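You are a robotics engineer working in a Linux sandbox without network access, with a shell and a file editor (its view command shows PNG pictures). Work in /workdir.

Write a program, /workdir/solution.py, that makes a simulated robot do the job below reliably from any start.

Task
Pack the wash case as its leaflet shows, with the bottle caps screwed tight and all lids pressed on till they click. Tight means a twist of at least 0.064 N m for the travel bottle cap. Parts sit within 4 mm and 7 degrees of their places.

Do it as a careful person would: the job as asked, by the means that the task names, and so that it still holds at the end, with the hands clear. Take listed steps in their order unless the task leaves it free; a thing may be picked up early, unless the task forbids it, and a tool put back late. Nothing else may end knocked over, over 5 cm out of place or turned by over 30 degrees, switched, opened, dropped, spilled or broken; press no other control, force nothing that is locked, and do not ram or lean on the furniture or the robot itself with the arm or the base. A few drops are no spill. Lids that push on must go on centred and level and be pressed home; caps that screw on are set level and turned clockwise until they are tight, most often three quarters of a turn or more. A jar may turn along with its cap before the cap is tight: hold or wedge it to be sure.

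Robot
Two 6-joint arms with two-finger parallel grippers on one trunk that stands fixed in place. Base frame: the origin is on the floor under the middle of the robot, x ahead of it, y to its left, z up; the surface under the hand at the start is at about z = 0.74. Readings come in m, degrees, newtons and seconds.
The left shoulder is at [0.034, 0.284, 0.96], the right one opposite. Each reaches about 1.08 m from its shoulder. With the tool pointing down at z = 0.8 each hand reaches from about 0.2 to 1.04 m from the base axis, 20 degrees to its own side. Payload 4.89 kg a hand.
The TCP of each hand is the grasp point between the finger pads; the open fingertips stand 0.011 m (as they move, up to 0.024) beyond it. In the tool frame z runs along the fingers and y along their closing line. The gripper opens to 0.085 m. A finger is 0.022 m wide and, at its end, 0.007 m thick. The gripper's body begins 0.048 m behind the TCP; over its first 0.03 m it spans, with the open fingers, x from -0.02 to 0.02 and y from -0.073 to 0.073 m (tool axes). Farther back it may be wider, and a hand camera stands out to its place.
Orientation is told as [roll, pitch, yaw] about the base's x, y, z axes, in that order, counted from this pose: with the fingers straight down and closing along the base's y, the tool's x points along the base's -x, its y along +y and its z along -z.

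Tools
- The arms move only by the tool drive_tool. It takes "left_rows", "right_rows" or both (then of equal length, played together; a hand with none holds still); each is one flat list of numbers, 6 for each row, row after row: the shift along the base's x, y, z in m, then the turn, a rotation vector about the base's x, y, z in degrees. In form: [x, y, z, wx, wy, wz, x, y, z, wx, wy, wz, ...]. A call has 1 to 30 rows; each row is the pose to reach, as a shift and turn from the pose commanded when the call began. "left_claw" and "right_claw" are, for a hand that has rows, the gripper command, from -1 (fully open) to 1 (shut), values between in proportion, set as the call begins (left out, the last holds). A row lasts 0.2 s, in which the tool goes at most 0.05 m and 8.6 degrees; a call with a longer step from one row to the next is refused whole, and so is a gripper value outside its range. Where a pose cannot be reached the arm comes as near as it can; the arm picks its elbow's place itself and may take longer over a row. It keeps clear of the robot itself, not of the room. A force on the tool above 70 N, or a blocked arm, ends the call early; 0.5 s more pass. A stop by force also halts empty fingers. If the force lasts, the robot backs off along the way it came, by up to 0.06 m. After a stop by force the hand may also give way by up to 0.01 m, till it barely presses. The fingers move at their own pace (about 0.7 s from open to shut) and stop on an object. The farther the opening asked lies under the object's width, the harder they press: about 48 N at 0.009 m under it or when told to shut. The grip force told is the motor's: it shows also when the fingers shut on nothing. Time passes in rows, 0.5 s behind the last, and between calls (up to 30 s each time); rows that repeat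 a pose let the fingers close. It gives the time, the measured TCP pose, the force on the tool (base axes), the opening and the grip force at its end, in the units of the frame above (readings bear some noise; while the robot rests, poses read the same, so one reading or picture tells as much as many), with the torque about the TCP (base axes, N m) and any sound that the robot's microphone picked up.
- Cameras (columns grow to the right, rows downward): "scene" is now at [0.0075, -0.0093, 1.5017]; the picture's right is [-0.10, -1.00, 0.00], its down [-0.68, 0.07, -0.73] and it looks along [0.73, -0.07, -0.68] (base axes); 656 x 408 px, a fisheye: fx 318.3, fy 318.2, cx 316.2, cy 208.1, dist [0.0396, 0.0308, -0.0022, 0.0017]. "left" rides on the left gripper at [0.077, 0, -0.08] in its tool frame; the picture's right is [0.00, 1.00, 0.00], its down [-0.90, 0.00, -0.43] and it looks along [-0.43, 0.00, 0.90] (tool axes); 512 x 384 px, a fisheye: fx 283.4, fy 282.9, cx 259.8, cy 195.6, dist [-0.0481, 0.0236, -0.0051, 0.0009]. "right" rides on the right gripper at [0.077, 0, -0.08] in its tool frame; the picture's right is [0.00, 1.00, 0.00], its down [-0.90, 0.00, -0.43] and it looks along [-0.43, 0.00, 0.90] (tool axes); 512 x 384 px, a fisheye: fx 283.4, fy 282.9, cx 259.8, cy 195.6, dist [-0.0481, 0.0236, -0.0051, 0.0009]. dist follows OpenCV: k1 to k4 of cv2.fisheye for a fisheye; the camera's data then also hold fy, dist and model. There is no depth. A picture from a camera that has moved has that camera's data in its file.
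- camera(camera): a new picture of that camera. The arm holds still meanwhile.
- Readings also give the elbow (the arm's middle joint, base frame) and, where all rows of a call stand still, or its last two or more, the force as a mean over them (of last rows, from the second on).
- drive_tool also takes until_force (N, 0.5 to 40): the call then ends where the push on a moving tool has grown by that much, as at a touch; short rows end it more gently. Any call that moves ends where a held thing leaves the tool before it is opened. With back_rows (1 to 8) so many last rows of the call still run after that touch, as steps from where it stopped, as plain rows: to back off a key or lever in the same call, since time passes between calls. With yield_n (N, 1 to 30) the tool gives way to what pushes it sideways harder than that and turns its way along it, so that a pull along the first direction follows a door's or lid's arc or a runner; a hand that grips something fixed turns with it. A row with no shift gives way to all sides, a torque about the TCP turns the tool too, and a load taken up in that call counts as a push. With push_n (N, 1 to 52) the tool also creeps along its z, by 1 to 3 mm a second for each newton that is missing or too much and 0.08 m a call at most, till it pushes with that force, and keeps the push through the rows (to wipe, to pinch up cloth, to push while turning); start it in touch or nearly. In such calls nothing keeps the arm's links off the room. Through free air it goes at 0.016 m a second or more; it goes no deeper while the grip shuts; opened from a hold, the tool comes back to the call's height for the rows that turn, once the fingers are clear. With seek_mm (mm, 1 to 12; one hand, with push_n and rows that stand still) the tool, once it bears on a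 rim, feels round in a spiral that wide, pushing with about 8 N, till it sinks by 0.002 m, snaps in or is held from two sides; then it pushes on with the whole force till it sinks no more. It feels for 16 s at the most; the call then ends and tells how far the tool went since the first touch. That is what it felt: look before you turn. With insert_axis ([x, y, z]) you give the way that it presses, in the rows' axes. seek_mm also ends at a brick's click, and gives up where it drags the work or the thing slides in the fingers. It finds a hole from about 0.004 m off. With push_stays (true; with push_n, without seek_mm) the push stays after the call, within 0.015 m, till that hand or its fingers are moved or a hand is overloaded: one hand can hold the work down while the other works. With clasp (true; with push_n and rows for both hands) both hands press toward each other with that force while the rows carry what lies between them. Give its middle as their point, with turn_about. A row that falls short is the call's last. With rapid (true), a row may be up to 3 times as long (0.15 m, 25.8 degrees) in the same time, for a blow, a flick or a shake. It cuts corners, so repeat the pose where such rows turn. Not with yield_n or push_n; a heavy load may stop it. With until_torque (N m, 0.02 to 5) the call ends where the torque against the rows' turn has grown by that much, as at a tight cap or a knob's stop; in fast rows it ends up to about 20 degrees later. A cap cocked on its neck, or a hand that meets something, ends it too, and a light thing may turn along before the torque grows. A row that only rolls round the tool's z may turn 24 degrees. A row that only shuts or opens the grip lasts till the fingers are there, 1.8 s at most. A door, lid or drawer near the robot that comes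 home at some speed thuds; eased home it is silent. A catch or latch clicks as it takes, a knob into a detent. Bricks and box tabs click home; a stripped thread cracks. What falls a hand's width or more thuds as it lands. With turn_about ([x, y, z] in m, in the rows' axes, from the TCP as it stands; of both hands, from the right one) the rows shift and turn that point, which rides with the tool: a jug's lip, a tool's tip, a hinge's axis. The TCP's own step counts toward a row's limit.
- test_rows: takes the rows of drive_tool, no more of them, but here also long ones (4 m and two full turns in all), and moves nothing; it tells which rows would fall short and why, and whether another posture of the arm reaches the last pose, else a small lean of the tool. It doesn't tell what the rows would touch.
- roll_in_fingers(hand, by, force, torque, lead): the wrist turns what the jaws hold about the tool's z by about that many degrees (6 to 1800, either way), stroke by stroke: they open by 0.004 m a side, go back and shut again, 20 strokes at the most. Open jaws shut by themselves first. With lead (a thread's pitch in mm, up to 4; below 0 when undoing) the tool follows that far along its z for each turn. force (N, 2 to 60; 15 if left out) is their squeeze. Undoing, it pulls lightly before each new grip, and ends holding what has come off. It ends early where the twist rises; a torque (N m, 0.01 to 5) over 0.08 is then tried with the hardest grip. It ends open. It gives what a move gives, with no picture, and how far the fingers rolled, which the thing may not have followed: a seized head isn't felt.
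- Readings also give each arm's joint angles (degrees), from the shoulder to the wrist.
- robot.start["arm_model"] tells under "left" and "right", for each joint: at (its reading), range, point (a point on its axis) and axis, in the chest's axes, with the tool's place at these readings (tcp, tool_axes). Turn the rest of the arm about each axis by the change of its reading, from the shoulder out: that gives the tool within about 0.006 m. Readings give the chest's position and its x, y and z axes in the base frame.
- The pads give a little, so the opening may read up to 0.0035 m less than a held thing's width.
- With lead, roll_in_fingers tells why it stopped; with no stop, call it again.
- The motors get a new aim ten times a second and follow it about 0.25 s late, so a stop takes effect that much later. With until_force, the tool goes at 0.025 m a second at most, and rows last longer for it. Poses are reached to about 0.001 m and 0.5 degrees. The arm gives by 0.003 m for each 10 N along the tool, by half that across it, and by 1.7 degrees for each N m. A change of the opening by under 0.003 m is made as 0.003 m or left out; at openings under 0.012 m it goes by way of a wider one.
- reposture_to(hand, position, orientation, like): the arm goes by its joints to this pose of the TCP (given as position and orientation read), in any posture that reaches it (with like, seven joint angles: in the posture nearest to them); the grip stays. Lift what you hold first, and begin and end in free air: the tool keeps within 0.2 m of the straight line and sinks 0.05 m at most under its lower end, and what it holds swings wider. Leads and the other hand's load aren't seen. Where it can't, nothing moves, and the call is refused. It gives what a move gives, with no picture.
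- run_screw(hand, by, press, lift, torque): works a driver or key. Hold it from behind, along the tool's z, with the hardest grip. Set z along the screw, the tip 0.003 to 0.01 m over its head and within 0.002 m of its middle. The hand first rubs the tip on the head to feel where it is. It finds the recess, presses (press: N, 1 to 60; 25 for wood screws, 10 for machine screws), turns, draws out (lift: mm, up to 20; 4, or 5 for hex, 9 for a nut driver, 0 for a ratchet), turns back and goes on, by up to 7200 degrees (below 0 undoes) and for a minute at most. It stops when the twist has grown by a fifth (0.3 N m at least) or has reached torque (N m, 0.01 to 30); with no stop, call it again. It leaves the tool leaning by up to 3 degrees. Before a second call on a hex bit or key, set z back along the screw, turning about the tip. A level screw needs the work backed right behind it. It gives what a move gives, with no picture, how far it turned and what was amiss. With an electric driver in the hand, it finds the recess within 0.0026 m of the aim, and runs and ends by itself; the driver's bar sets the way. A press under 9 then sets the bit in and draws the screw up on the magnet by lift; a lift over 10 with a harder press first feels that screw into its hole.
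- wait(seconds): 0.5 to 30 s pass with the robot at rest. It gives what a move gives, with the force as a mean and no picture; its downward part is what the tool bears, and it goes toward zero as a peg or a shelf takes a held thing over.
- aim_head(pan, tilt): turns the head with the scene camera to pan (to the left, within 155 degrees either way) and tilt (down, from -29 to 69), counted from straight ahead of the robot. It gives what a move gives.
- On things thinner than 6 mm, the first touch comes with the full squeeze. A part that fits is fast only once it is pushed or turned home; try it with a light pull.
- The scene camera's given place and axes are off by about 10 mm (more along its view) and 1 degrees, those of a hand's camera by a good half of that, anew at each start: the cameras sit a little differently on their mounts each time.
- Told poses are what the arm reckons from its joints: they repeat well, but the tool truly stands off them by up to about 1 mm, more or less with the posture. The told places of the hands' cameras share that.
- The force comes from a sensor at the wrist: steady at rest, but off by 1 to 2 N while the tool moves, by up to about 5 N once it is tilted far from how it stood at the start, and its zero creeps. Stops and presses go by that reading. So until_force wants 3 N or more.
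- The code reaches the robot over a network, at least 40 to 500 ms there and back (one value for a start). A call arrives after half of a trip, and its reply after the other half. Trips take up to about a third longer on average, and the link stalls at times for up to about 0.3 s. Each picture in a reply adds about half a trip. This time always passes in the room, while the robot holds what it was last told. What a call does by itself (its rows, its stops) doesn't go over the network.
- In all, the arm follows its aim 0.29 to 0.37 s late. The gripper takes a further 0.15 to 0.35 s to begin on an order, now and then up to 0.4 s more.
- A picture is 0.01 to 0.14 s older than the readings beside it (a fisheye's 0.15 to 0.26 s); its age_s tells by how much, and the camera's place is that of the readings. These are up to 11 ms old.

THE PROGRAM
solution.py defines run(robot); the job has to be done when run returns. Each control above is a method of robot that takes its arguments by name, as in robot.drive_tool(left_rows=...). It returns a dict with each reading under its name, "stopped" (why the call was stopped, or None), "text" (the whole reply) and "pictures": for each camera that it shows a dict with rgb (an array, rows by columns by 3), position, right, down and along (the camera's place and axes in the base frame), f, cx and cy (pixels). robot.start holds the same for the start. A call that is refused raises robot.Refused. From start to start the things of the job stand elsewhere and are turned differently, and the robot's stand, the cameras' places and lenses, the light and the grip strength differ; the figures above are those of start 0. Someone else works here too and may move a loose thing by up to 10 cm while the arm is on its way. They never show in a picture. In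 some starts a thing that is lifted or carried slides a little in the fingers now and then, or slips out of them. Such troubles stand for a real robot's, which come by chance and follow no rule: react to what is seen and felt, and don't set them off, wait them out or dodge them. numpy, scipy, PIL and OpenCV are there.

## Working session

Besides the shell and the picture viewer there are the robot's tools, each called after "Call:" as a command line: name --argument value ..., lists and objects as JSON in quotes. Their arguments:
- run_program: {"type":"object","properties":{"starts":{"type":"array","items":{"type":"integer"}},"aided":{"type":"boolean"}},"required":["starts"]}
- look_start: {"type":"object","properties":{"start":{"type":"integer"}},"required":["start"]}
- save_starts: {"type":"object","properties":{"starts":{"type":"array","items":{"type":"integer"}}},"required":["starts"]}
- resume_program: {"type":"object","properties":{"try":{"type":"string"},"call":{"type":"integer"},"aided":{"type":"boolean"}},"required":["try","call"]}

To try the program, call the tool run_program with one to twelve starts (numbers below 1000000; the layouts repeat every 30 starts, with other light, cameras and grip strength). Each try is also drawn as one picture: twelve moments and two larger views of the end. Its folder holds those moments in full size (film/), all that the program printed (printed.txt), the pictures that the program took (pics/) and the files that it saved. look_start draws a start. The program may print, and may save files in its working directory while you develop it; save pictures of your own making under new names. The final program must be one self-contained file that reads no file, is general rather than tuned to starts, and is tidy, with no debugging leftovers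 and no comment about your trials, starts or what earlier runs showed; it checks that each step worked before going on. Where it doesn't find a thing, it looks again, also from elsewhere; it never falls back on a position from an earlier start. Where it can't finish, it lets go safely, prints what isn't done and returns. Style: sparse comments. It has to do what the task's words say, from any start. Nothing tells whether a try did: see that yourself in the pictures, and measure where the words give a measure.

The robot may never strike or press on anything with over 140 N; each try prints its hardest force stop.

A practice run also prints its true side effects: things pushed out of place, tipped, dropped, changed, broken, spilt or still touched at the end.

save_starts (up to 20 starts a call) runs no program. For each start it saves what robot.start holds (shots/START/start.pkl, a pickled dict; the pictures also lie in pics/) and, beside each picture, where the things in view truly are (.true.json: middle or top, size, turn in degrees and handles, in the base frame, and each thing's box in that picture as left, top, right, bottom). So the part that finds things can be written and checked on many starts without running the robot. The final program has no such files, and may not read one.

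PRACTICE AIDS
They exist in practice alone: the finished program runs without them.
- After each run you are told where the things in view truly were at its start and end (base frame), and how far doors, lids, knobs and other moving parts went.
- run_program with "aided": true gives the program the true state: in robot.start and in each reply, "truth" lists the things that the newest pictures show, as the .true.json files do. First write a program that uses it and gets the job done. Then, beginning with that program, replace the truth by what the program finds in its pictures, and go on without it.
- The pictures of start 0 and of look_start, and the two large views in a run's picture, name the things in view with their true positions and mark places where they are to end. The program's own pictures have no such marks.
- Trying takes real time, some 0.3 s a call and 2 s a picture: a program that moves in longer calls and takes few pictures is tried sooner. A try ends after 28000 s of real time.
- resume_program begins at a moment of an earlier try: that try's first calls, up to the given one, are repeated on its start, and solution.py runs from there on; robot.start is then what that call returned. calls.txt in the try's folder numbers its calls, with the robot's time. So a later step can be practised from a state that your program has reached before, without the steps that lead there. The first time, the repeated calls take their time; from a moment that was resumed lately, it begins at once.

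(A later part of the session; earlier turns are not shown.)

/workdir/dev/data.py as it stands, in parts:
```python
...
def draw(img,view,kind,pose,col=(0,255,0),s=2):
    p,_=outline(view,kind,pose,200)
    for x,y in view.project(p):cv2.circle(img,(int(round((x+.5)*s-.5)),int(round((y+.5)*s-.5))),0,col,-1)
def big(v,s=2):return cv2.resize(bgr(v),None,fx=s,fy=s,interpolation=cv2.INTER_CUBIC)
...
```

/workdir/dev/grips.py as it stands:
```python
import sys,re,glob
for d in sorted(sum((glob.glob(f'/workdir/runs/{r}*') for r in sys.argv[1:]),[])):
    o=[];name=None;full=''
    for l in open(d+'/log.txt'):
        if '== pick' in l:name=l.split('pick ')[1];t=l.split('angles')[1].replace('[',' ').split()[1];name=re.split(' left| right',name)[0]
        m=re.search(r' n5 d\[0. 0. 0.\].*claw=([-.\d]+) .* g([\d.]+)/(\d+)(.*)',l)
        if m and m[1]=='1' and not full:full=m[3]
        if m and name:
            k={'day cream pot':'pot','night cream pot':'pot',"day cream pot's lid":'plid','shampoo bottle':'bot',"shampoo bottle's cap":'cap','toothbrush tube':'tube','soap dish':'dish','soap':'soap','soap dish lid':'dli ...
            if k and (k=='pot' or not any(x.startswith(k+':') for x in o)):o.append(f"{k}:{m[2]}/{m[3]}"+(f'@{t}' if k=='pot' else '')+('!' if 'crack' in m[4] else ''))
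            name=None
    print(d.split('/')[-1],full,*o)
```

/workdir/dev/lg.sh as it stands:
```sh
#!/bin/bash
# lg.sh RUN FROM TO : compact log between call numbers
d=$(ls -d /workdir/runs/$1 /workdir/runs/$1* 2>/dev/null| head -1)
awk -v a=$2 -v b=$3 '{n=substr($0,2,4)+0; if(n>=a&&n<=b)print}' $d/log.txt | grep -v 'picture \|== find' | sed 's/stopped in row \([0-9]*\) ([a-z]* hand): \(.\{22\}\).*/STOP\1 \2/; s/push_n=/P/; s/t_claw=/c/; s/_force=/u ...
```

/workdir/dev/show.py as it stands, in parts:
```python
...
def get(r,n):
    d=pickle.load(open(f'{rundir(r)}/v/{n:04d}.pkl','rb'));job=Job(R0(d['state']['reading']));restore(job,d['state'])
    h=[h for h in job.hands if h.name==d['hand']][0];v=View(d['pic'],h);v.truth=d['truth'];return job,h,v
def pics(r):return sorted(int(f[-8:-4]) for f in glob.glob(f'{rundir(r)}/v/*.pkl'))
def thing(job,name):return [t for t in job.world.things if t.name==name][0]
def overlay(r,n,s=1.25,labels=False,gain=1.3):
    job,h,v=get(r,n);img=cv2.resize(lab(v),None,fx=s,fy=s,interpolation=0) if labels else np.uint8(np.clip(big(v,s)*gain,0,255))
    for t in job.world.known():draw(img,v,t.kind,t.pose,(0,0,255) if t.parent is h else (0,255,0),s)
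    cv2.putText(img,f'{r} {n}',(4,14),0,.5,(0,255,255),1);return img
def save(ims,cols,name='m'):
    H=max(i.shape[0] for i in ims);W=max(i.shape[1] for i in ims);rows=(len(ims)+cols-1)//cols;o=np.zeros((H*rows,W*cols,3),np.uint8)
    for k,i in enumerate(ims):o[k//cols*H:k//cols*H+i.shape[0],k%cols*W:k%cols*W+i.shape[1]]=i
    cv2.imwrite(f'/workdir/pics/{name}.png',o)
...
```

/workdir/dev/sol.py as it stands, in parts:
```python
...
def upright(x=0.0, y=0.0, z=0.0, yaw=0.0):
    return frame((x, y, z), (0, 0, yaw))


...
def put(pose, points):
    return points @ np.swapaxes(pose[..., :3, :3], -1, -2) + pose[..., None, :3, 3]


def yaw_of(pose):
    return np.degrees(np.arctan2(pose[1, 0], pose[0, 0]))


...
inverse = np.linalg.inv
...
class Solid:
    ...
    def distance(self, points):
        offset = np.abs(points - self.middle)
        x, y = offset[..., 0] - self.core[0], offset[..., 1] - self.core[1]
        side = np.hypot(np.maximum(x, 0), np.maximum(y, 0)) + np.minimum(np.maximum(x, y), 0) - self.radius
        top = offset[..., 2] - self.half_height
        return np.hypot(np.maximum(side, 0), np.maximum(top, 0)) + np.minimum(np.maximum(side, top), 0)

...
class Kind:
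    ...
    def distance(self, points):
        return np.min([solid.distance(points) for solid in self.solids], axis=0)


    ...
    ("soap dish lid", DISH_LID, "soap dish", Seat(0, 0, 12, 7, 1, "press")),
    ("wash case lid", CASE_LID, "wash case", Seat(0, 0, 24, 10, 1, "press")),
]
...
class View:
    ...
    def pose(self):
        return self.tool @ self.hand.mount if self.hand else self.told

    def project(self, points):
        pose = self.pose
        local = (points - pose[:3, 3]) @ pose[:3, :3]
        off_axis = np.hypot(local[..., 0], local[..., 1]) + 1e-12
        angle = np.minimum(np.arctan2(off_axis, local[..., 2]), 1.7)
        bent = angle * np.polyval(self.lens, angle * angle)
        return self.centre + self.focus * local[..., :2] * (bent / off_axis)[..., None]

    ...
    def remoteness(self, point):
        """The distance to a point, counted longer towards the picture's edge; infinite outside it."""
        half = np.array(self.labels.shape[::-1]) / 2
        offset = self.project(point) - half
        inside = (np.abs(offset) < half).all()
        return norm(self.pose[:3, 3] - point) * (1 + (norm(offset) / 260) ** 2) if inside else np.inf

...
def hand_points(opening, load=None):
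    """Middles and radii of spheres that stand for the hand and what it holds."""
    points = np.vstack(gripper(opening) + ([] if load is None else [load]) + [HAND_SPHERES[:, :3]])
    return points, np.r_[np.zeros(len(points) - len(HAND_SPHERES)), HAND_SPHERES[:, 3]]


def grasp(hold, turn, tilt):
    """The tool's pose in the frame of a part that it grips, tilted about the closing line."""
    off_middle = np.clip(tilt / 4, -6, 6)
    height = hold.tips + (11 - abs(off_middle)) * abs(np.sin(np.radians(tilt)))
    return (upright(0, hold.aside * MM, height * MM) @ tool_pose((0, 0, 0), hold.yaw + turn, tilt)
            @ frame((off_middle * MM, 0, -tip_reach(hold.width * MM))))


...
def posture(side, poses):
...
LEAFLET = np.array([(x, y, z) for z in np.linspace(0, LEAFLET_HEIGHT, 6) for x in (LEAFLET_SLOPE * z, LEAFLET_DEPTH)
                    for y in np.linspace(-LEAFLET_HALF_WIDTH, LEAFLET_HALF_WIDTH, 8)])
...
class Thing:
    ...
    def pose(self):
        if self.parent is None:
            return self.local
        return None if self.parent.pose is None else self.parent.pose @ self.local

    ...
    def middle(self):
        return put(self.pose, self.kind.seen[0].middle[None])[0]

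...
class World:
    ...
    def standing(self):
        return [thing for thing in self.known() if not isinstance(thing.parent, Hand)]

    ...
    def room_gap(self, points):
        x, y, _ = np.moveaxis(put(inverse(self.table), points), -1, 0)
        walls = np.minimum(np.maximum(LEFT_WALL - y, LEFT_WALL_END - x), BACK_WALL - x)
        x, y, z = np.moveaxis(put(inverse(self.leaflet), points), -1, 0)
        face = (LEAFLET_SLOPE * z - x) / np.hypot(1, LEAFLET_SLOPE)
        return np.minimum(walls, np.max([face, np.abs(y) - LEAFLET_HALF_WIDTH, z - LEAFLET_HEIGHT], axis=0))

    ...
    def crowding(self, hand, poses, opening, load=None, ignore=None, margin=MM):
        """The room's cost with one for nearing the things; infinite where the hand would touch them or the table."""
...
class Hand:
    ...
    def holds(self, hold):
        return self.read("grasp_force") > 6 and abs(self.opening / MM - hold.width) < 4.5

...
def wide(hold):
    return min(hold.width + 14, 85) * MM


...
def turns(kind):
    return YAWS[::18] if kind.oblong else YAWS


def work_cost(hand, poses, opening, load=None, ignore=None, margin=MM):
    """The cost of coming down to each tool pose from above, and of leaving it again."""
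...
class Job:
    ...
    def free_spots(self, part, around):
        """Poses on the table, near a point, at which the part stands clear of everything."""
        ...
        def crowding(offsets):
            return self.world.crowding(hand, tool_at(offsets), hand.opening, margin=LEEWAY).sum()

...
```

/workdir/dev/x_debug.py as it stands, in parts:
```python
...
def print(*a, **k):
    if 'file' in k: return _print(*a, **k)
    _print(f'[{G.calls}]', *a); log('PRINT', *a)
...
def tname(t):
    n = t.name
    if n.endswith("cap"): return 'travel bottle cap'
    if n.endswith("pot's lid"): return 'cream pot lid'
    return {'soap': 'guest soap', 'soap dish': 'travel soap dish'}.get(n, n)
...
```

```bash
cd /workdir/dev; ./lg.sh 029_start5 252 300 "^[0-9]* [lr] n[0-9]* .*g5[0-9].[0-9]/0" | cut -c1-175; echo;  ./lg.sh 029_start17 268 345 "^[0-9]* [lr] n[0-9]* .*g[0-9]*.[0-9]/0" | cut -c1-175
```

```text
252 l n5 d[0. 0. 51.54] w[0. 0. 0.] -> p [714.9 62.7 891.8] o [0. -0.4 -154.4] F [0.5 -0.2 -1.] T [0.02, 0.07, -0.01] g30.5/0 
253 fit wash case give6 78/80=0.92 move [-0.59 -0.21 0.] [0. 0. 0.12]
253 errs wash case:[-0.66 -0.38 0. -0.39]
253 fit toothbrush tube give0.7 56/60=0.86 move [0.04 -0.11 0.] [0. 0. -0.]
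253 ######## pack day cream pot cpu 20
255 fit wash case give6 111/118=0.90 move [0.01 -0.08 0.] [0. 0. -0.06]
255 errs wash case:[-0.65 -0.45 0. -0.45]
255 fit wash case give0.7 111/118=0.90 move [0. 0. 0.] [0. 0. 0.]
255 == pick day cream pot left Hold(width=42, tips=11.5, yaw=0.0, aside=0.0, cost=0.0) angles [100. 0. 0.] cost 0.5
258 fit wash case give6 55/61=0.83 move [-0.06 -0.56 0.] [0. 0. 0.12]
258 errs wash case:[-0.65 -0.45 0. -0.45]
261 errs wash case:[-0.65 -0.45 0. -0.45]
264 errs wash case:[-0.65 -0.45 0. -0.45]
265 l n5 d[0. 0. 0.] w[0. 0. 0.] c0.0941 -> p [891.1 235.3 773.8] o [0.1 0.1 100.2] F [0. -0.4 0.] T [0.01, 0.01, 0.03] g40.1/5 
266 PRINT the fingers did not take the day cream pot as meant; trying again
269 fit wash case give6 76/77=0.93 move [-0.09 -0.15 0.] [0. 0. 0.01]
269 errs wash case:[-0.65 -0.45 0. -0.45]
271 fit wash case give6 106/107=0.95 move [-0.19 -0.42 0.] [0. 0. 0.03]
271 errs wash case:[-0.84 -0.87 0. -0.42]
271 fit wash case give0.7 104/107=0.93 move [0.01 0.02 0.] [0. 0. 0.02]
271 == pick day cream pot left Hold(width=42, tips=11.5, yaw=0.0, aside=0.0, cost=0.0) angles [40. 0. 0.] cost 0.5
273 errs wash case:[-0.84 -0.85 0. -0.41]
276 errs wash case:[-0.84 -0.85 0. -0.41]
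279 errs wash case:[-0.84 -0.85 0. -0.41]
280 l n5 d[0. 0. 0.] w[0. 0. 0.] c0.0941 -> p [892.2 235.3 774.] o [0. 0. 39.7] F [-0.1 -0.1 0.1] T [0.03, -0.02, 0.01] g40.1/4 
281 PRINT the fingers did not take the day cream pot as meant; trying again
284 fit wash case give6 72/74=0.91 move [0.22 0.37 0.] [0. 0. -0.05]
284 errs wash case:[-0.84 -0.85 0. -0.41]
286 fit wash case give6 105/105=0.95 move [-0.4 -0.16 0.] [0. 0. -0.07]
286 errs wash case:[-1.24 -1.01 0. -0.48] shampoo bottle:[-2.41 -0.93 0.5] shampoo bottle's cap:[-2.41 -0.93 0.25]
286 fit wash case give0.7 106/106=0.95 move [-0. -0. 0.] [0. 0. -0.]
286 == pick day cream pot left Hold(width=42, tips=11.5, yaw=0.0, aside=0.0, cost=0.0) angles [20. 0. 0.] cost 0.5
288 errs wash case:[-1.24 -1.02 0. -0.48] shampoo bottle:[-2.41 -0.94 0.5] shampoo bottle's cap:[-2.41 -0.94 0.25]
291 errs wash case:[-1.24 -1.02 0. -0.48] shampoo bottle:[-2.41 -0.94 0.5] shampoo bottle's cap:[-2.41 -0.94 0.25]
294 errs wash case:[-1.24 -1.02 0. -0.48] shampoo bottle:[-2.41 -0.94 0.5] shampoo bottle's cap:[-2.41 -0.94 0.25]
295 l n5 d[0. 0. 0.] w[0. 0. 0.] c0.0941 -> p [892.2 234.3 774.] o [0.4 -0.1 20.] F [0.4 -0.1 -0.1] T [0.02, 0.06, 0.03] g40.8/6 
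296 fit day cream pot give1.0 60/63=0.88 move [0.16 -0.43 0.] [0. 0. 0.]
296 == place left
297 l n19 d[-32.9 -94.83 46.68] w[0.31 0.37 85.43] -> p [859. 139.7 820.2] o [0.6 0. 105.3] F [0.4 0.3 -0.7] T [-0.05, 0.07, 0.01] g40.8/7 
298 fit wash case give6 48/119=0.39 move [0.77 -0.65 0.] [0. 0. 1.12]
298 errs wash case:[-1.24 -1.02 0. -0.48] shampoo bottle:[-2.41 -0.94 0.5] shampoo bottle's cap:[-2.41 -0.94 0.25] day cream pot:[0.21 0.94 0.1]
298 fit wash case give0.7 77/113=0.65 move [1. 0.7 0.] [0. 0. 0.12]
299 l n1 d[1.03 0.87 0.] w[0.04 -0.05 0.17] -> p [860.1 140.6 820.1] o [0.6 0. 105.3] F [0. 0. -0.8] T [0.0, 0.01, 0.01] g40.8/7 
300 l n4 d[0.05 0.01 -8.32] w[0.04 -0.05 0.09] uf6 -> p [860.1 140.8 812.4] o [0.6 0. 105.8] F [0. 0.3 -0.4] T [-0.04, 0.0, 0.02] g40.8/6 

269 errs wash case:[-0.07 -0.42 0. 0.02] shampoo bottle's cap:[-1.72 -53.77 0.25]
272 errs wash case:[-0.07 -0.42 0. 0.02] shampoo bottle's cap:[-1.72 -53.77 0.25]
275 fit day cream pot give6 49/90=0.52 move [-0.32 0.28 0.] [0. 0. 0.]
275 errs wash case:[-0.07 -0.42 0. 0.02] shampoo bottle's cap:[-1.72 -53.77 0.25]
276 l n5 d[0. 0. 0.] w[0. 0. 0.] c0.0941 -> p [788.6 413.6 775.9] o [0.2 36.2 -89.7] F [-0.4 -0.9 0.1] T [0.18, 0.02, -0.09] g40.9/5 
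277 PRINT the fingers did not take the day cream pot as meant; trying again
280 errs wash case:[-0.07 -0.42 0. 0.02]
280 == stage day cream pot
280 == pick day cream pot left Hold(width=42, tips=11.5, yaw=0.0, aside=0.0, cost=0.0) angles [-90. 36. 0.] cost 6.6
282 errs wash case:[-0.07 -0.42 0. 0.02] shampoo bottle's cap:[-1.72 -53.77 0.25]
285 errs wash case:[-0.07 -0.42 0. 0.02] shampoo bottle's cap:[-1.72 -53.77 0.25]
288 fit day cream pot give6 48/90=0.51 move [-0.1 0.15 0.] [0. 0. 0.]
288 errs wash case:[-0.07 -0.42 0. 0.02] shampoo bottle's cap:[-1.72 -53.77 0.25]
289 l n5 d[0. 0. 0.] w[0. 0. 0.] c0.0941 -> p [788.7 413.6 775.9] o [-0.3 35.9 -90.3] F [0.3 -0.5 -0.2] T [0.17, 0.1, -0.01] g40.9/7 
290 fit day cream pot give1.0 43/64=0.62 move [0.02 0.03 0.] [0. -0. 0.]
290 == set_down left 
291 l n28 d[-63.33 -314.88 11.95] w[-0.07 0.15 -0.76] -> p [725.8 98.8 788.1] o [-0.2 35.5 -90.7] F [-0.2 -0.7 -0.7] T [0.19, 0.05, -0.07] g40.9/6 
292 errs wash case:[-0.07 -0.42 0. 0.02] shampoo bottle's cap:[-1.72 -53.77 0.25] day cream pot:[-0.15 -1.02 0.04]
293 l n13 d[-0.13 -0.02 -18.07] w[0.12 0.02 0.22] uf5 -> p [724.9 98.3 775.6] o [-0.3 36.1 -90.8] F [0.1 -0.4 -0.2] T [0.15, 0.06, -0.04] g40.9/7 STOP12 the force on the tool 
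296 errs wash case:[-0.07 -0.42 0. 0.02] shampoo bottle's cap:[-1.72 -53.77 0.25]
296 PRINT the day cream pot is to be gripped anew; trying again
299 fit wash case give6 85/88=0.91 move [-0.74 0.47 0.] [0. 0. -0.1]
299 errs wash case:[-0.81 0.05 0. -0.08] shampoo bottle:[-2.59 -0.24 0.5] shampoo bottle's cap:[-2.59 -0.24 0.25]
299 fit wash case give0.7 85/88=0.91 move [-0. 0. 0.] [0. 0. 0.]
299 == pick day cream pot right Hold(width=42, tips=11.5, yaw=0.0, aside=0.0, cost=0.0) angles [-90. 6. 0.] cost 1.4
302 errs wash case:[-0.81 0.05 0. -0.08] shampoo bottle:[-2.59 -0.24 0.5] shampoo bottle's cap:[-2.59 -53.24 0.25]
305 errs wash case:[-0.81 0.05 0. -0.08] shampoo bottle:[-2.59 -0.24 0.5] shampoo bottle's cap:[-2.59 -53.24 0.25]
308 errs wash case:[-0.81 0.05 0. -0.08] shampoo bottle:[-2.59 -0.24 0.5] shampoo bottle's cap:[-2.59 -53.24 0.25]
309 r n5 d[0. 0. 0.] w[0. 0. 0.] c0.0941 -> p [725. 105.7 775.1] o [0.1 6. -90.2] F [0.7 0. 0.8] T [0.0, 0.09, 0.02] g40.9/7 
310 fit day cream pot give1.0 49/63=0.72 move [0.21 -0.35 0.] [0. 0. 0.]
310 == place right
311 r n30 d[65.89 -328.81 30.71] w[0.03 -0.01 153.58] -> p [790.5 -223.5 805.7] o [0.3 6. 63.5] F [-0.5 -0.5 0.1] T [0.08, -0.07, -0.01] g40.9/8 
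312 r n17 d[125.84 69.84 16.] w[-0. 0.01 85.2] -> p [916.3 -153.5 821.2] o [0.2 6. 149.] F [-0.1 -0.5 -0.1] T [0.07, -0.02, -0.01] g40.9/7 
313 fit wash case give6 74/79=0.88 move [0.32 -0.22 0.] [0. 0. 0.17]
313 fit soap dish give6 24/24=0.83 move [-0.78 -0.33 0.] [0. 0. 1.01]
313 errs wash case:[-0.49 -0.16 0. 0.09] day cream pot:[-1.51 0.06 0.]
313 fit wash case give0.7 73/78=0.88 move [-0. -0.01 0.] [0. 0. -0.]
314 r n1 d[0.65 -0.08 0.] w[0.03 -0.02 0.08] -> p [917.1 -153.3 821.] o [0.3 6. 149.] F [-0.1 -0.2 -0.1] T [0.03, -0.02, -0.01] g40.9/7 
315 r n4 d[0.04 -0.04 -8.24] w[0.05 -0.03 -0.02] uf6 -> p [917.1 -153.4 813.] o [0.2 6. 149.] F [0. 0.1 0.5] T [-0.02, 0.02, 0.0] g40.9/7 
316 r n2 d[0.04 -0.01 -1.47] w[0.03 -0.02 -0.03] -> p [917. -153.4 812.3] o [0.2 6. 149.] F [0.3 -0.1 0.5] T [0.02, 0.05, -0.01] g40.9/7 
317 r n8 d[0.07 -0.01 -6.21] w[0.03 -0.02 -0.03] -> p [917.2 -153.3 805.7] o [0.2 5.9 149.] F [-0.7 0.1 0.] T [0.04, -0.02, 0.01] g40.9/7 
318 r n8 d[0. 0. -9.] w[-0. -0. -0.] uf5 -> p [917.2 -153.5 800.] o [0.2 6. 149.] F [-0.1 -0.3 0.9] T [0.05, -0.04, 0.01] g40.9/7 STOP8 the force on the tool 
318 LOWER day cream pot straight felt [-1. 0.2 -0.5] height -0.1
321 fit wash case give6 85/88=0.91 move [-0.09 0.21 0.] [0. 0. -0.]
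321 errs wash case:[-0.59 0.04 0. 0.09] shower gel bottle:[-2. -1.51 0.5] shower gel bottle's cap:[-2. -1.51 0.25]
321 fit day cream pot give0.7 51/54=0.86 move [0.23 -0. 0.] [0. 0. -0.]
321 ######## pack night cream pot cpu 30
324 fit wash case give6 101/103=0.94 move [0.41 -0.21 0.] [0. 0. -0.02]
324 errs wash case:[-0.18 -0.17 0. 0.07]
324 fit wash case give0.7 102/104=0.94 move [-0. 0. 0.] [0. 0. 0.]
324 == pick night cream pot right Hold(width=42, tips=11.5, yaw=0.0, aside=0.0, cost=0.0) angles [0. 6. 0.] cost 1.2
326 fit wash case give6 49/52=0.86 move [0.48 0.93 0.] [0. 0. 0.21]
326 errs wash case:[-0.18 -0.17 0. 0.08] shampoo bottle's cap:[-2.76 -53.55 0.25]
329 errs wash case:[-0.18 -0.17 0. 0.08]
332 fit soap give6 22/37=0.52 move [-1.71 -0.84 0.] [0. 0. -6.92]
332 errs wash case:[-0.18 -0.17 0. 0.08]
333 r n5 d[0. 0. 0.] w[0. 0. 0.] c0.0941 -> p [734.7 -52.7 774.8] o [0.1 6. 0.2] F [0.1 -0.3 0.4] T [0.05, 0.02, 0.0] g42.0/18 
334 fit night cream pot give1.0 61/64=0.88 move [0.2 0.09 0.] [0. -0. -0.]
334 == place right
335 PRINT the night cream pot slipped out of the fingers; trying again
338 fit wash case give6 126/126=0.96 move [0.48 -0.2 0.] [0. 0. 0.07]
338 errs wash case:[-0.18 -0.17 0. 0.08]
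340 fit wash case give6 100/102=0.93 move [0.05 -0.28 0.] [0. 0. 0.07]
340 errs wash case:[-0.13 -0.44 0. 0.15] shower gel bottle:[-1.53 -2.03 0.5] shower gel bottle's cap:[-1.53 -2.03 0.25]
340 fit wash case give0.7 103/106=0.93 move [-0. 0.02 0.] [0. 0. -0.01]
340 == pick night cream pot right Hold(width=42, tips=11.5, yaw=0.0, aside=0.0, cost=0.0) angles [0. 6. 0.] cost 1.2
342 fit wash case give6 43/43=0.90 move [0.59 -0.01 0.] [0. 0. 0.02]
342 errs wash case:[-0.14 -0.42 0. 0.14] shower gel bottle:[-1.53 -2. 0.5] shower gel bottle's cap:[-1.53 -2. 0.25]
345 errs wash case:[-0.14 -0.42 0. 0.14] shower gel bottle:[-1.53 -2. 0.5] shower gel bottle's cap:[-1.53 -2. 0.25]
```

```bash
cd /workdir/dev; python3 grips.py 020 026 028 029 2>&1 | tail -30 | cut -c1-200; cat > /tmp/t.py <<'E'
import sys; sys.path.insert(0,'/workdir/dev')
from show import *
ims=[]
for n in (262,265,277,337):
    try:job,h,v=get('029_start3',n)
    except: continue
    t=thing(job,'toothbrush tube');u=[u for u in v.truth if u['name']=='toothbrush tube'];print(n,u, put(inverse(h.pose),np.array([u[0]['centre']]))*1e3 if u else '', t.local[:3,3]*1e3)
    ims.append(overlay('029_start3',n,1.25,gain=1.6))
save(ims,2)
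E
python3 /tmp/t.py; ./lg.sh 029_start3 330 340 | cut -c1-170
```

```text
020_start1 44 bot:35.5/42 cap:30.0/43 tube:26.0/43 pot:38.5/24@0. pot:42.0/43@0. plid:42.0/43 dish:72.7/43 soap:62.0/21 dlid:80.0/43 clid:14.0/44
020_start2 33 bot:35.2/30 cap:29.1/33 tube:25.6/33 pot:40.0/19@0. pot:40.8/27@18. plid:41.3/33 dish:72.8/27 soap:62.0/20 dlid:80.0/33 clid:14.0/34
020_start3 43 bot:35.1/41 cap:29.1/42 tube:26.0/42
020_start4 30 bot:36.0/29 cap:30.0/29 tube:26.0/29 pot:38.8/18@0. pot:41.6/29@0. plid:41.6/29 dish:72.8/29 soap:62.0/18 dlid:80.0/29 clid:14.0/30
020_start6 26 bot:36.1/25 cap:29.2/25 tube:26.0/25 pot:40.0/15@0. pot:40.7/20@0. plid:41.6/25 dish:72.9/25 soap:62.1/17 dlid:80.0/26 clid:13.6/26
020_start7 34 bot:35.2/26 cap:29.4/26 tube:25.9/34 pot:40.0/20@12. pot:41.6/26@0. plid:41.9/27 dish:65.9/0 soap:62.1/19 dlid:80.0/27 clid:14.1/34
020_start8 40 bot:35.7/39 cap:29.1/39 tube:26.0/39 pot:39.1/22@6. pot:41.2/39@12. plid:41.8/39 dish:72.8/39 soap:62.0/19 dlid:80.0/39 clid:13.9/40
020_start9 30 bot:36.0/28 cap:29.6/29 tube:25.6/30 pot:40.0/22@18. pot:41.6/29@0. plid:41.2/30
026_start10 38 bot:36.0/30 cap:29.9/30 tube:25.6/30 pot:40.0/22@12. pot:40.7/22@0. plid:41.8/29 dish:72.7/23 soap:61.9/18 dlid:79.9/30 clid:14.0/38
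026_start11 41 bot:35.5/40 cap:29.6/40 tube:25.5/40 pot:37.7/18@24.!
026_start12 40 bot:35.5/24 cap:29.4/27 tube:25.9/32 pot:39.7/22@6. pot:41.6/31@0. plid:41.9/29 dish:73.0/26 soap:62.1/19 dlid:80.0/31 clid:14.1/40
026_start13 44 bot:35.5/43 cap:29.5/42 tube:26.0/44 pot:39.6/24@0. pot:41.5/43@0. plid:42.0/43 dish:72.7/39 soap:61.9/21 dlid:80.0/43 clid:13.9/44
026_start14 46 bot:35.9/36 cap:29.2/36 tube:26.0/45 pot:39.3/21@0. pot:40.7/31@30. plid:41.6/41
026_start15 37 bot:36.0/26 cap:29.5/29 tube:26.0/29
026_start16 39 bot:36.0/38 cap:30.0/37 tube:26.0/38 pot:39.2/22@12. pot:40.8/38@0. plid:41.6/38 dish:72.8/38 soap:62.0/23 dlid:80.0/38 clid:14.0/39
026_start17 36 bot:35.9/22 cap:29.6/21 tube:26.0/28 pot:40.1/19@36. pot:40.1/18@6. pot:41.6/22@-6. pot:41.2/24@-6. plid:41.6/24
026_start18 32 bot:36.0/31 cap:30.1/31 tube:25.9/31 pot:38.9/18@0. pot:41.9/31@12. plid:41.6/31 dish:72.7/32 soap:61.9/18 dlid:79.9/31 clid:14.0/31
026_start5  bot:35.5/31
028_start19 43 bot:35.5/26 cap:30.1/34 tube:25.6/34 pot:40.6/9@18. pot:41.3/17@0. plid:41.3/29 dish:73.0/28 soap:62.1/17 dlid:80.0/34 clid:14.1/42
029_start11 41 bot:35.2/40 cap:30.0/40 tube:25.5/40 pot:40.7/11@24. pot:41.1/19@30. plid:41.4/40 dish:72.9/40 soap:62.2/26 dlid:79.9/40 clid:14.1/41
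029_start14 46 bot:35.9/36 cap:29.2/35 tube:26.0/45 pot:39.9/6@0. pot:42.0/17@24. plid:41.6/40 dish:72.9/36 soap:61.9/18 dlid:80.0/45 clid:14.1/46
029_start15 37 bot:36.0/25 cap:29.5/29 tube:26.0/30 pot:40.8/7@12. pot:41.5/17@0. plid:42.0/29 dish:72.7/24 soap:62.0/18 dlid:80.0/29 clid:14.0/37
029_start17 36 bot:35.9/22 cap:29.6/21 tube:26.0/28 pot:40.9/5@36. pot:40.9/7@36. pot:40.9/7@6. pot:42.0/18@6. pot:42.0/17@6. plid:41.6/22 dish:72.8/24 soap:61.9/17 dlid:80.0/28 clid:14.1/36
029_start20  bot:36.0/31
029_start21 28 bot:36.0/27 cap:29.9/28 tube:25.8/28 pot:41.1/7@12. pot:42.2/18@0. plid:41.5/27 dish:72.8/27 soap:61.9/17 dlid:79.9/28 clid:13.9/28
029_start22  bot:35.7/26 cap:29.5/29
029_start23 43 bot:35.7/34 cap:30.1/42 tube:25.5/42 pot:40.9/8@30. pot:42.0/21@0. plid:42.0/42 dish:72.8/33 soap:61.9/21 dlid:80.1/42 clid:14.0/43
029_start3 43 bot:35.1/42 cap:29.1/42 tube:26.0/43
029_start5 39 bot:35.5/31 cap:29.5/38 tube:25.7/38 pot:40.1/5@0. pot:40.1/4@0. pot:40.8/6@0. pot:40.8/18@18. plid:41.3/34 dish:72.7/30 soap:61.9/19 dlid:79.9/38
262 [{'name': 'toothbrush tube', 'centre': [0.997, 0.371, 0.789], 'size': [0.026, 0.026, 0.098], 'yaw': -5.0, 'tilt': 0, 'foot_top_z': [0.74, 0.838]}] [[-11.48    0.117  44.322]] [997.105 371.148 740.   ]
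265 [{'name': 'toothbrush tube', 'centre': [0.872, -0.108, 0.824], 'size': [0.026, 0.026, 0.098], 'yaw': -109.0, 'tilt': 0, 'foot_top_z': [0.775, 0.873]}] [[-0.681  0.329 59.89 ]] [-26.456   0.     90.978]
277 [{'name': 'toothbrush tube', 'centre': [0.869, -0.104, 0.827], 'size': [0.026, 0.026, 0.098], 'yaw': -110.0, 'tilt': 1, 'foot_top_z': [0.778, 0.876]}] [[-1.979  0.157 59.278]] [-26.368  -0.     97.182]
330 l n21 d[0. 0. -29.] w[-0. 0. 0.] uf5 -> p [856.4 -89.2 850.8] o [0.1 20.1 126.5] F [-2.7 0.9 -0.2] T [-0.21, -0.39, 0.08] g25.5/42 STOP19 the force on the tool 
330 LOWER toothbrush tube straight felt [1. -2.1 -1.] height 5.3
331 l n5 d[0. 0. 16.] w[-0. -0. -0.] -> p [856.1 -88.9 866.1] o [0.1 20. 126.5] F [-2. 1.7 -1.1] T [-0.26, -0.25, -0.01] g25.5/42 
332 SLID? [8.68 -0. -1.46] [0. 7.95 -0.]
332 fit wash case give6 46/96=0.46 move [4.1 2.43 0.] [0. 0. -0.76]
332 errs wash case:[-7.08 7.67 0. 1.12] shampoo bottle:[-8.17 8.14 0.5] shower gel bottle:[-7.37 9.57 0.5] conditioner bottle:[-6.86 9.3 0.5] shampoo bottle's cap:[-8.17 
332 fit wash case give0.7 31/95=0.31 move [1.64 1.56 0.] [0. 0. 0.83]
333 l n1 d[-0.24 1.62 16.45] w[0.15 -0. -0.24] -> p [856.4 -87.9 883.2] o [0.1 20. 126.] F [-2.3 1.3 -1.3] T [-0.23, -0.3, 0.02] g25.5/42 
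334 l n3 d[-0.1 0.12 -4.55] w[0.03 -0.01 0.08] uf6 -> p [856.2 -88.1 878.9] o [0.1 20. 126.] F [-0.8 1.1 -0.7] T [-0.17, -0.07, -0.01] g25.5/42 
335 l n2 d[-0.04 0.18 -1.61] w[0.03 -0.01 0.08] -> p [856.4 -87.6 876.9] o [0. 19.8 125.9] F [-2.1 0.8 -0.7] T [-0.29, -0.25, 0.0] g25.5/41 
336 l n7 d[-0.1 0.03 -5.96] w[-0.04 -0.03 0.1] -> p [856.4 -87.6 870.9] o [-0.2 19.6 125.9] F [-1.8 0.4 -1.] T [-0.11, -0.22, 0.05] g25.5/42 
337 l n21 d[0. 0. -29.] w[-0. 0. 0.] uf5 -> p [856.2 -87.6 850.7] o [-0.2 19.7 125.9] F [-1.3 0.4 0.3] T [-0.14, -0.2, 0.01] g25.5/41 STOP18 the force on the tool 
337 LOWER toothbrush tube straight felt [0.3 -0.4 -0.3] height 5.1
338 l n5 d[0. 0. 16.] w[0. 0. 0.] -> p [856.3 -87.8 866.4] o [-0.2 19.6 126.4] F [-2. 1. -1.7] T [-0.18, -0.3, 0.02] g25.5/41 
338 == set_down left 
338 PRINT there is no place to put down the toothbrush tube; trying again
338 == place left
339 l n8 d[3.27 -1.87 20.43] w[-0.34 0.02 -9.89] -> p [859.2 -89.1 887.1] o [0. 20.1 116.5] F [-1.9 0.4 -1.3] T [-0.13, -0.25, 0.05] g25.5/42 
340 fit wash case give6 51/100=0.49 move [4.9 2.95 0.] [0. 0. -1.44]
340 errs wash case:[-7.08 7.67 0. 1.12] shampoo bottle:[-7.17 7.14 0.5] shower gel bottle:[-7.37 8.57 0.5] conditioner bottle:[-5.86 8.3 0.5] shampoo bottle's cap:[-7.17 
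340 fit wash case give0.7 22/97=0.22 move [1.19 0.91 0.] [0. 0. 1.22]
```

View /workdir/pics/m.png

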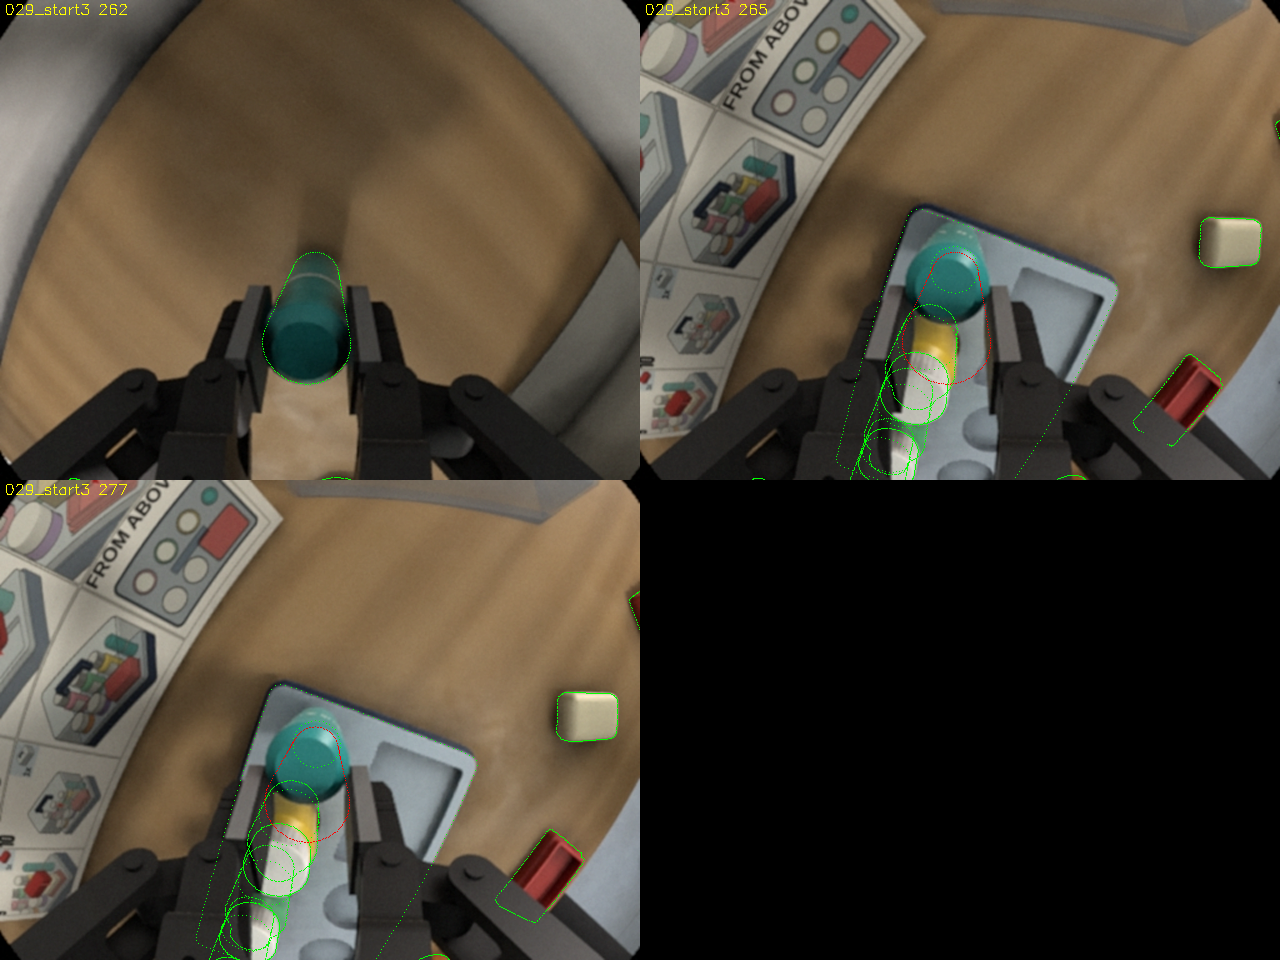

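```bash
cd /workdir/dev; cat > /tmp/t.py <<'E'
import sys; sys.path.insert(0,'/workdir/dev')
from show import *
for r,name in (('029_start5','wash case lid'),('029_start20','shower gel bottle')):
    job,h,v=get(r,pics(r)[-1]);part=thing(job,name);w=job.world
    print(r,'part',part.pose[:3,3],yaw_of(part.pose),'table',w.table[:3,3],yaw_of(w.table),'leaflet',w.leaflet[:3,3],yaw_of(w.leaflet),'in table',put(inverse(w.table),part.pose[None,:3,3]))
    hold=part.kind.holds[0]
    for hand in job.hands:
      for tilt in range(-60,61,6):
        g=np.array([grasp(hold,yaw_of(t),tilt) for t in turns(part.kind)]);P=part.pose@g
        arm=posture(hand.side,P);local,radii=hand_points(wide(hold))
        gap=np.minimum((w.room_gap(put(P,local))-radii).min(-1),9);gj=w.room_gap(arm.joints).min(-1)-.06
        c=w.crowding(hand,P,wide(hold));wc=work_cost(hand,P,wide(hold),put(inverse(g[0]),part.kind.points[::2]))
        if arm.reachable.any():print(hand.name,tilt,'reach',arm.reachable.sum(),'gap',np.round(gap[arm.reachable].max()*1e3),'joints',np.round(gj[arm.reachable].max()*1e3),'crowd',np.round(c.min(),1),'work',np.round(wc.min(),1))
    sp=job.free_spots(part,(w.table@upright(-0.2,-0.1 if part.middle[1]<0 else .15))[:3,3]);print(sp[::12,:3,3])
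E
python3 /tmp/t.py
```

```text
029_start5 part [ 0.954 -0.389  0.74 ] 88.96534263826516 table [0.876 0.01  0.74 ] 0.05 leaflet [0.969 0.018 0.74 ] 0.05 in table [[ 0.078 -0.399  0.   ]]
right -48 reach 1 gap 180.0 joints 191.0 crowd 0.9 work inf
right -42 reach 1 gap 179.0 joints 190.0 crowd 0.6 work inf
right -36 reach 1 gap 178.0 joints 190.0 crowd 0.5 work inf
right -30 reach 2 gap 177.0 joints 189.0 crowd 0.4 work inf
right -24 reach 2 gap 174.0 joints 189.0 crowd 0.4 work inf
right -18 reach 2 gap 162.0 joints 189.0 crowd 0.4 work inf
right -12 reach 2 gap 151.0 joints 184.0 crowd 0.4 work inf
right -6 reach 2 gap 140.0 joints 158.0 crowd 0.4 work inf
right 0 reach 2 gap 129.0 joints 132.0 crowd 0.4 work inf
right 6 reach 2 gap 117.0 joints 158.0 crowd 0.4 work inf
right 12 reach 2 gap 116.0 joints 184.0 crowd 0.4 work inf
right 18 reach 2 gap 129.0 joints 189.0 crowd 0.4 work inf
right 24 reach 2 gap 143.0 joints 189.0 crowd 0.4 work inf
right 30 reach 2 gap 158.0 joints 189.0 crowd 0.4 work inf
right 36 reach 1 gap 174.0 joints 190.0 crowd 0.5 work inf
right 42 reach 1 gap 179.0 joints 190.0 crowd 0.6 work inf
right 48 reach 1 gap 180.0 joints 191.0 crowd 0.9 work inf
[[ 0.701 -0.14   0.74 ]
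 [ 0.726 -0.14   0.74 ]
 [ 0.701 -0.165  0.74 ]
 [ 0.751 -0.14   0.74 ]
 [ 0.726 -0.165  0.74 ]
 [ 0.701 -0.19   0.74 ]]
029_start20 part [1.084 0.382 0.74 ] 0.5000000000000001 table [0.874 0.104 0.74 ] 0.5000000000000001 leaflet [0.964 0.13  0.74 ] -2.5000000000000004 in table [[0.213 0.276 0.   ]]
left -60 reach 10 gap 14.0 joints 121.0 crowd inf work inf
left -54 reach 10 gap 13.0 joints 119.0 crowd inf work inf
left -48 reach 10 gap 12.0 joints 115.0 crowd inf work inf
left -42 reach 8 gap 6.0 joints 106.0 crowd inf work inf
left -36 reach 8 gap 3.0 joints 95.0 crowd inf work inf
left -30 reach 4 gap -13.0 joints 84.0 crowd inf work inf
left 30 reach 2 gap -13.0 joints 68.0 crowd inf work inf
left 36 reach 6 gap 3.0 joints 88.0 crowd inf work inf
left 42 reach 6 gap 6.0 joints 98.0 crowd inf work inf
left 48 reach 8 gap 12.0 joints 106.0 crowd inf work inf
left 54 reach 6 gap 13.0 joints 96.0 crowd inf work inf
left 60 reach 6 gap 14.0 joints 97.0 crowd inf work inf
[[0.672 0.277 0.74 ]
 [0.698 0.253 0.74 ]
 [0.697 0.278 0.74 ]
 [0.723 0.253 0.74 ]
 [0.673 0.252 0.74 ]
 [0.697 0.303 0.74 ]]
```

```bash
cd /workdir/dev; cat > /tmp/t.py <<'E'
import sys; sys.path.insert(0,'/workdir/dev')
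from show import *
r,name='029_start20','shower gel bottle'
job,h,v=get(r,pics(r)[-1]);part=thing(job,name);w=job.world;hand=job.hands[1];hold=part.kind.holds[0]
for tilt in (-54,-48,-42,42,48,54):
    g=np.array([grasp(hold,yaw_of(t),tilt) for t in turns(part.kind)]);P=part.pose@g
    arm=posture(hand.side,P);local,radii=hand_points(wide(hold));pts=put(P,local)
    for i in np.flatnonzero(arm.reachable):
        rg=w.room_gap(pts[i])-radii
        gs={t.name:(t.kind.distance(put(inverse(t.pose),pts[i]))-radii).min() for t in w.standing()};k=min(gs,key=gs.get)
        if rg.min()>-.005:print(tilt,i*10,'room',round(rg.min()*1e3),np.round(local[rg.argmin()]*1e3),'joints',round((w.room_gap(arm.joints[i]).min()-.06)*1e3),'bend',round(arm.bend[i]),k,round(gs[k]*1e3,1))
ims=[]
for n in pics(r)[:12]:
    j,h,v=get(r,n);im=np.uint8(np.clip(big(v,1)*1.3,0,255));v.hand.mount=[x for x in job.hands if x.name==h.name][0].mount
    for x,y in v.project(put(w.leaflet,LEAFLET)):cv2.circle(im,(int(x),int(y)),2,(0,0,255),-1)
    draw(im,v,part.kind,part.pose,s=1)
    if h.name=='left':ims.append(im)
save(ims[:6],3)
E
python3 /tmp/t.py
```

```text
-54 310 room 13 [-11. -32.  21.] joints -54 bend 23 shower gel bottle 7.0
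-54 320 room 10 [ -8. -38.  15.] joints -33 bend 34 shower gel bottle 7.0
-54 330 room 3 [-16. -56. -24.] joints -8 bend 41 shower gel bottle 7.0
-54 340 room -5 [-16. -56. -24.] joints 21 bend 45 shower gel bottle 7.0
-48 310 room 12 [-11. -32.  21.] joints -42 bend 19 shower gel bottle 7.0
-48 320 room 9 [-16. -56. -24.] joints -22 bend 31 shower gel bottle 7.0
-48 330 room 1 [-16. -56. -24.] joints 1 bend 38 shower gel bottle 7.0
-42 320 room 6 [-16. -56. -24.] joints -10 bend 26 shower gel bottle 7.0
-42 330 room -2 [-16. -56. -24.] joints 11 bend 34 shower gel bottle 7.0
42 140 room 6 [ 16.  56. -24.] joints -10 bend 26 shower gel bottle 7.0
42 150 room -2 [ 16.  56. -24.] joints 11 bend 34 shower gel bottle 7.0
48 130 room 12 [11. 32. 21.] joints -42 bend 19 shower gel bottle 7.0
48 140 room 9 [ 16.  56. -24.] joints -22 bend 31 shower gel bottle 7.0
48 150 room 1 [ 16.  56. -24.] joints 1 bend 38 shower gel bottle 7.0
54 130 room 13 [11. 32. 21.] joints -54 bend 23 shower gel bottle 7.0
54 140 room 10 [ 8. 38. 15.] joints -33 bend 34 shower gel bottle 7.0
54 150 room 3 [ 16.  56. -24.] joints -8 bend 41 shower gel bottle 7.0
54 160 room -5 [ 16.  56. -24.] joints 21 bend 45 shower gel bottle 7.0
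```

View /workdir/pics/m.png

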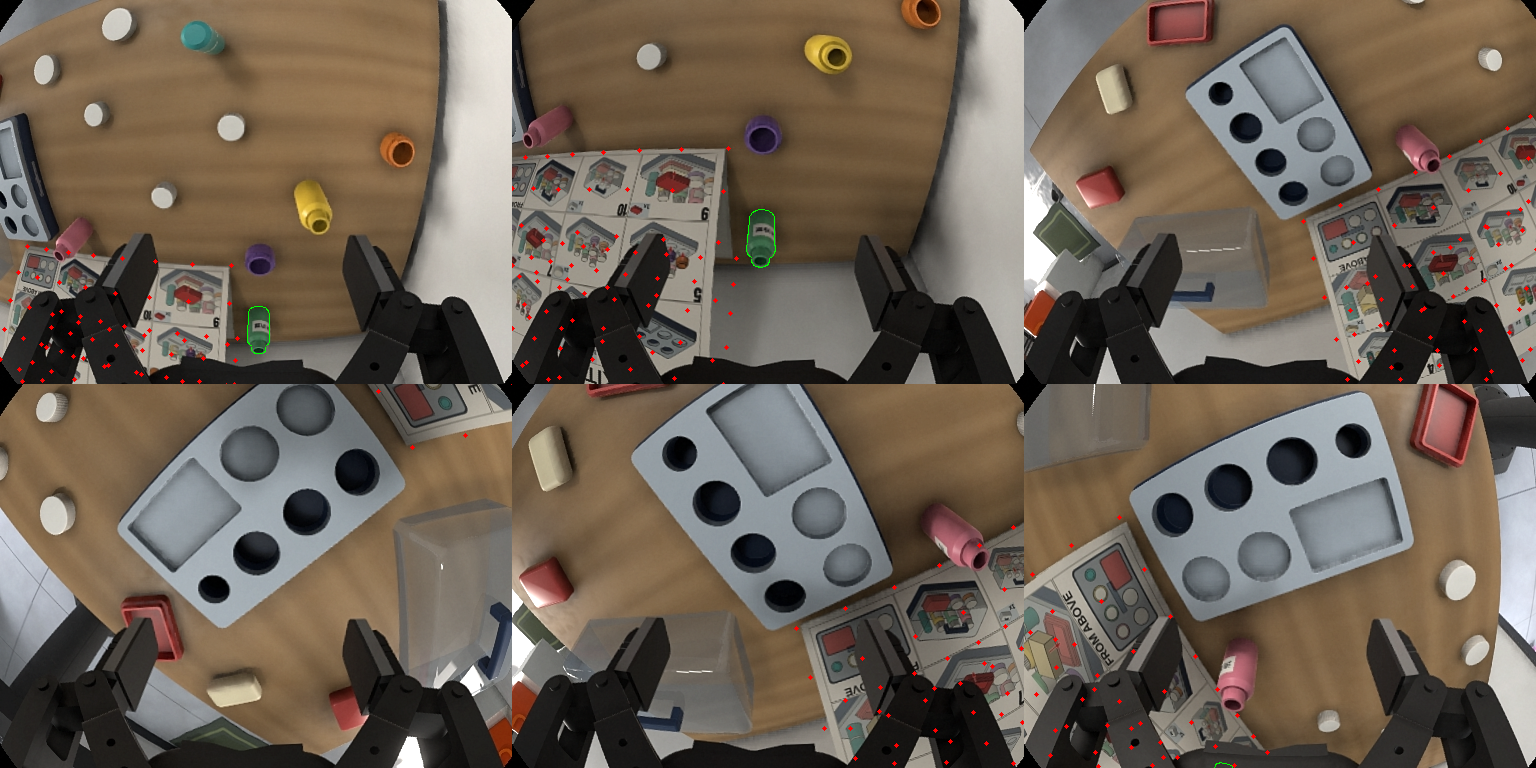

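```bash
cd /workdir/dev; cat > /tmp/t.py <<'E'
import sys; sys.path.insert(0,'/workdir/dev')
from show import *
def crop(v,c,s=4,size=256,gain=1.3):
    c=v.project(np.array(c)[None])[0];M=np.array([[s,0,size/2-s*c[0]],[0,s,size/2-s*c[1]]])
    return cv2.warpAffine(np.uint8(np.clip(bgr(v)*gain,0,255)),M,(size,size),flags=cv2.INTER_CUBIC)
ims=[]
def add(r,name,lo,hi,test,k,s=4):
    got=[]
    for n in [n for n in pics(r) if lo<=n<=hi]:
        job,h,v=get(r,n)
        for u in v.truth:
            if u['name']==name and test(u):got.append((v.remoteness(np.array(u['centre'])),n,u,v))
    got.sort(key=lambda g:g[0]);got=[g for g in got if g[0]<.5]
    for d,n,u,v in [got[i] for i in np.linspace(0,len(got)-1,k).astype(int)] if got else []:
        im=crop(v,u['centre'],min(6,d*s*5));cv2.putText(im,f"{n} t{u['tilt']} d{d:.2f}",(3,12),0,.45,(0,255,255));ims.append(im)
add('029_start22','travel bottle cap',111,126,lambda u:abs(u['centre'][0]-.925)<.03 and u['centre'][1]<.1,5)
add('029_start22','travel bottle cap',60,108,lambda u:abs(u['centre'][0]-.908)<.01 and u['centre'][1]<.1,5)
add('026_start17','cream pot lid',360,376,lambda u:u['tilt']>30,5)
add('026_start15','toothbrush tube',268,400,lambda u:u['tilt']>30,5,2.5)
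add('026_start5','shampoo bottle',50,200,lambda u:u['tilt']>30,5,2.5)
add('026_start5','shower gel bottle',50,200,lambda u:u['tilt']>30,5,2.5)
save(ims,5)
E
python3 /tmp/t.py
```

```text
(no output)
```

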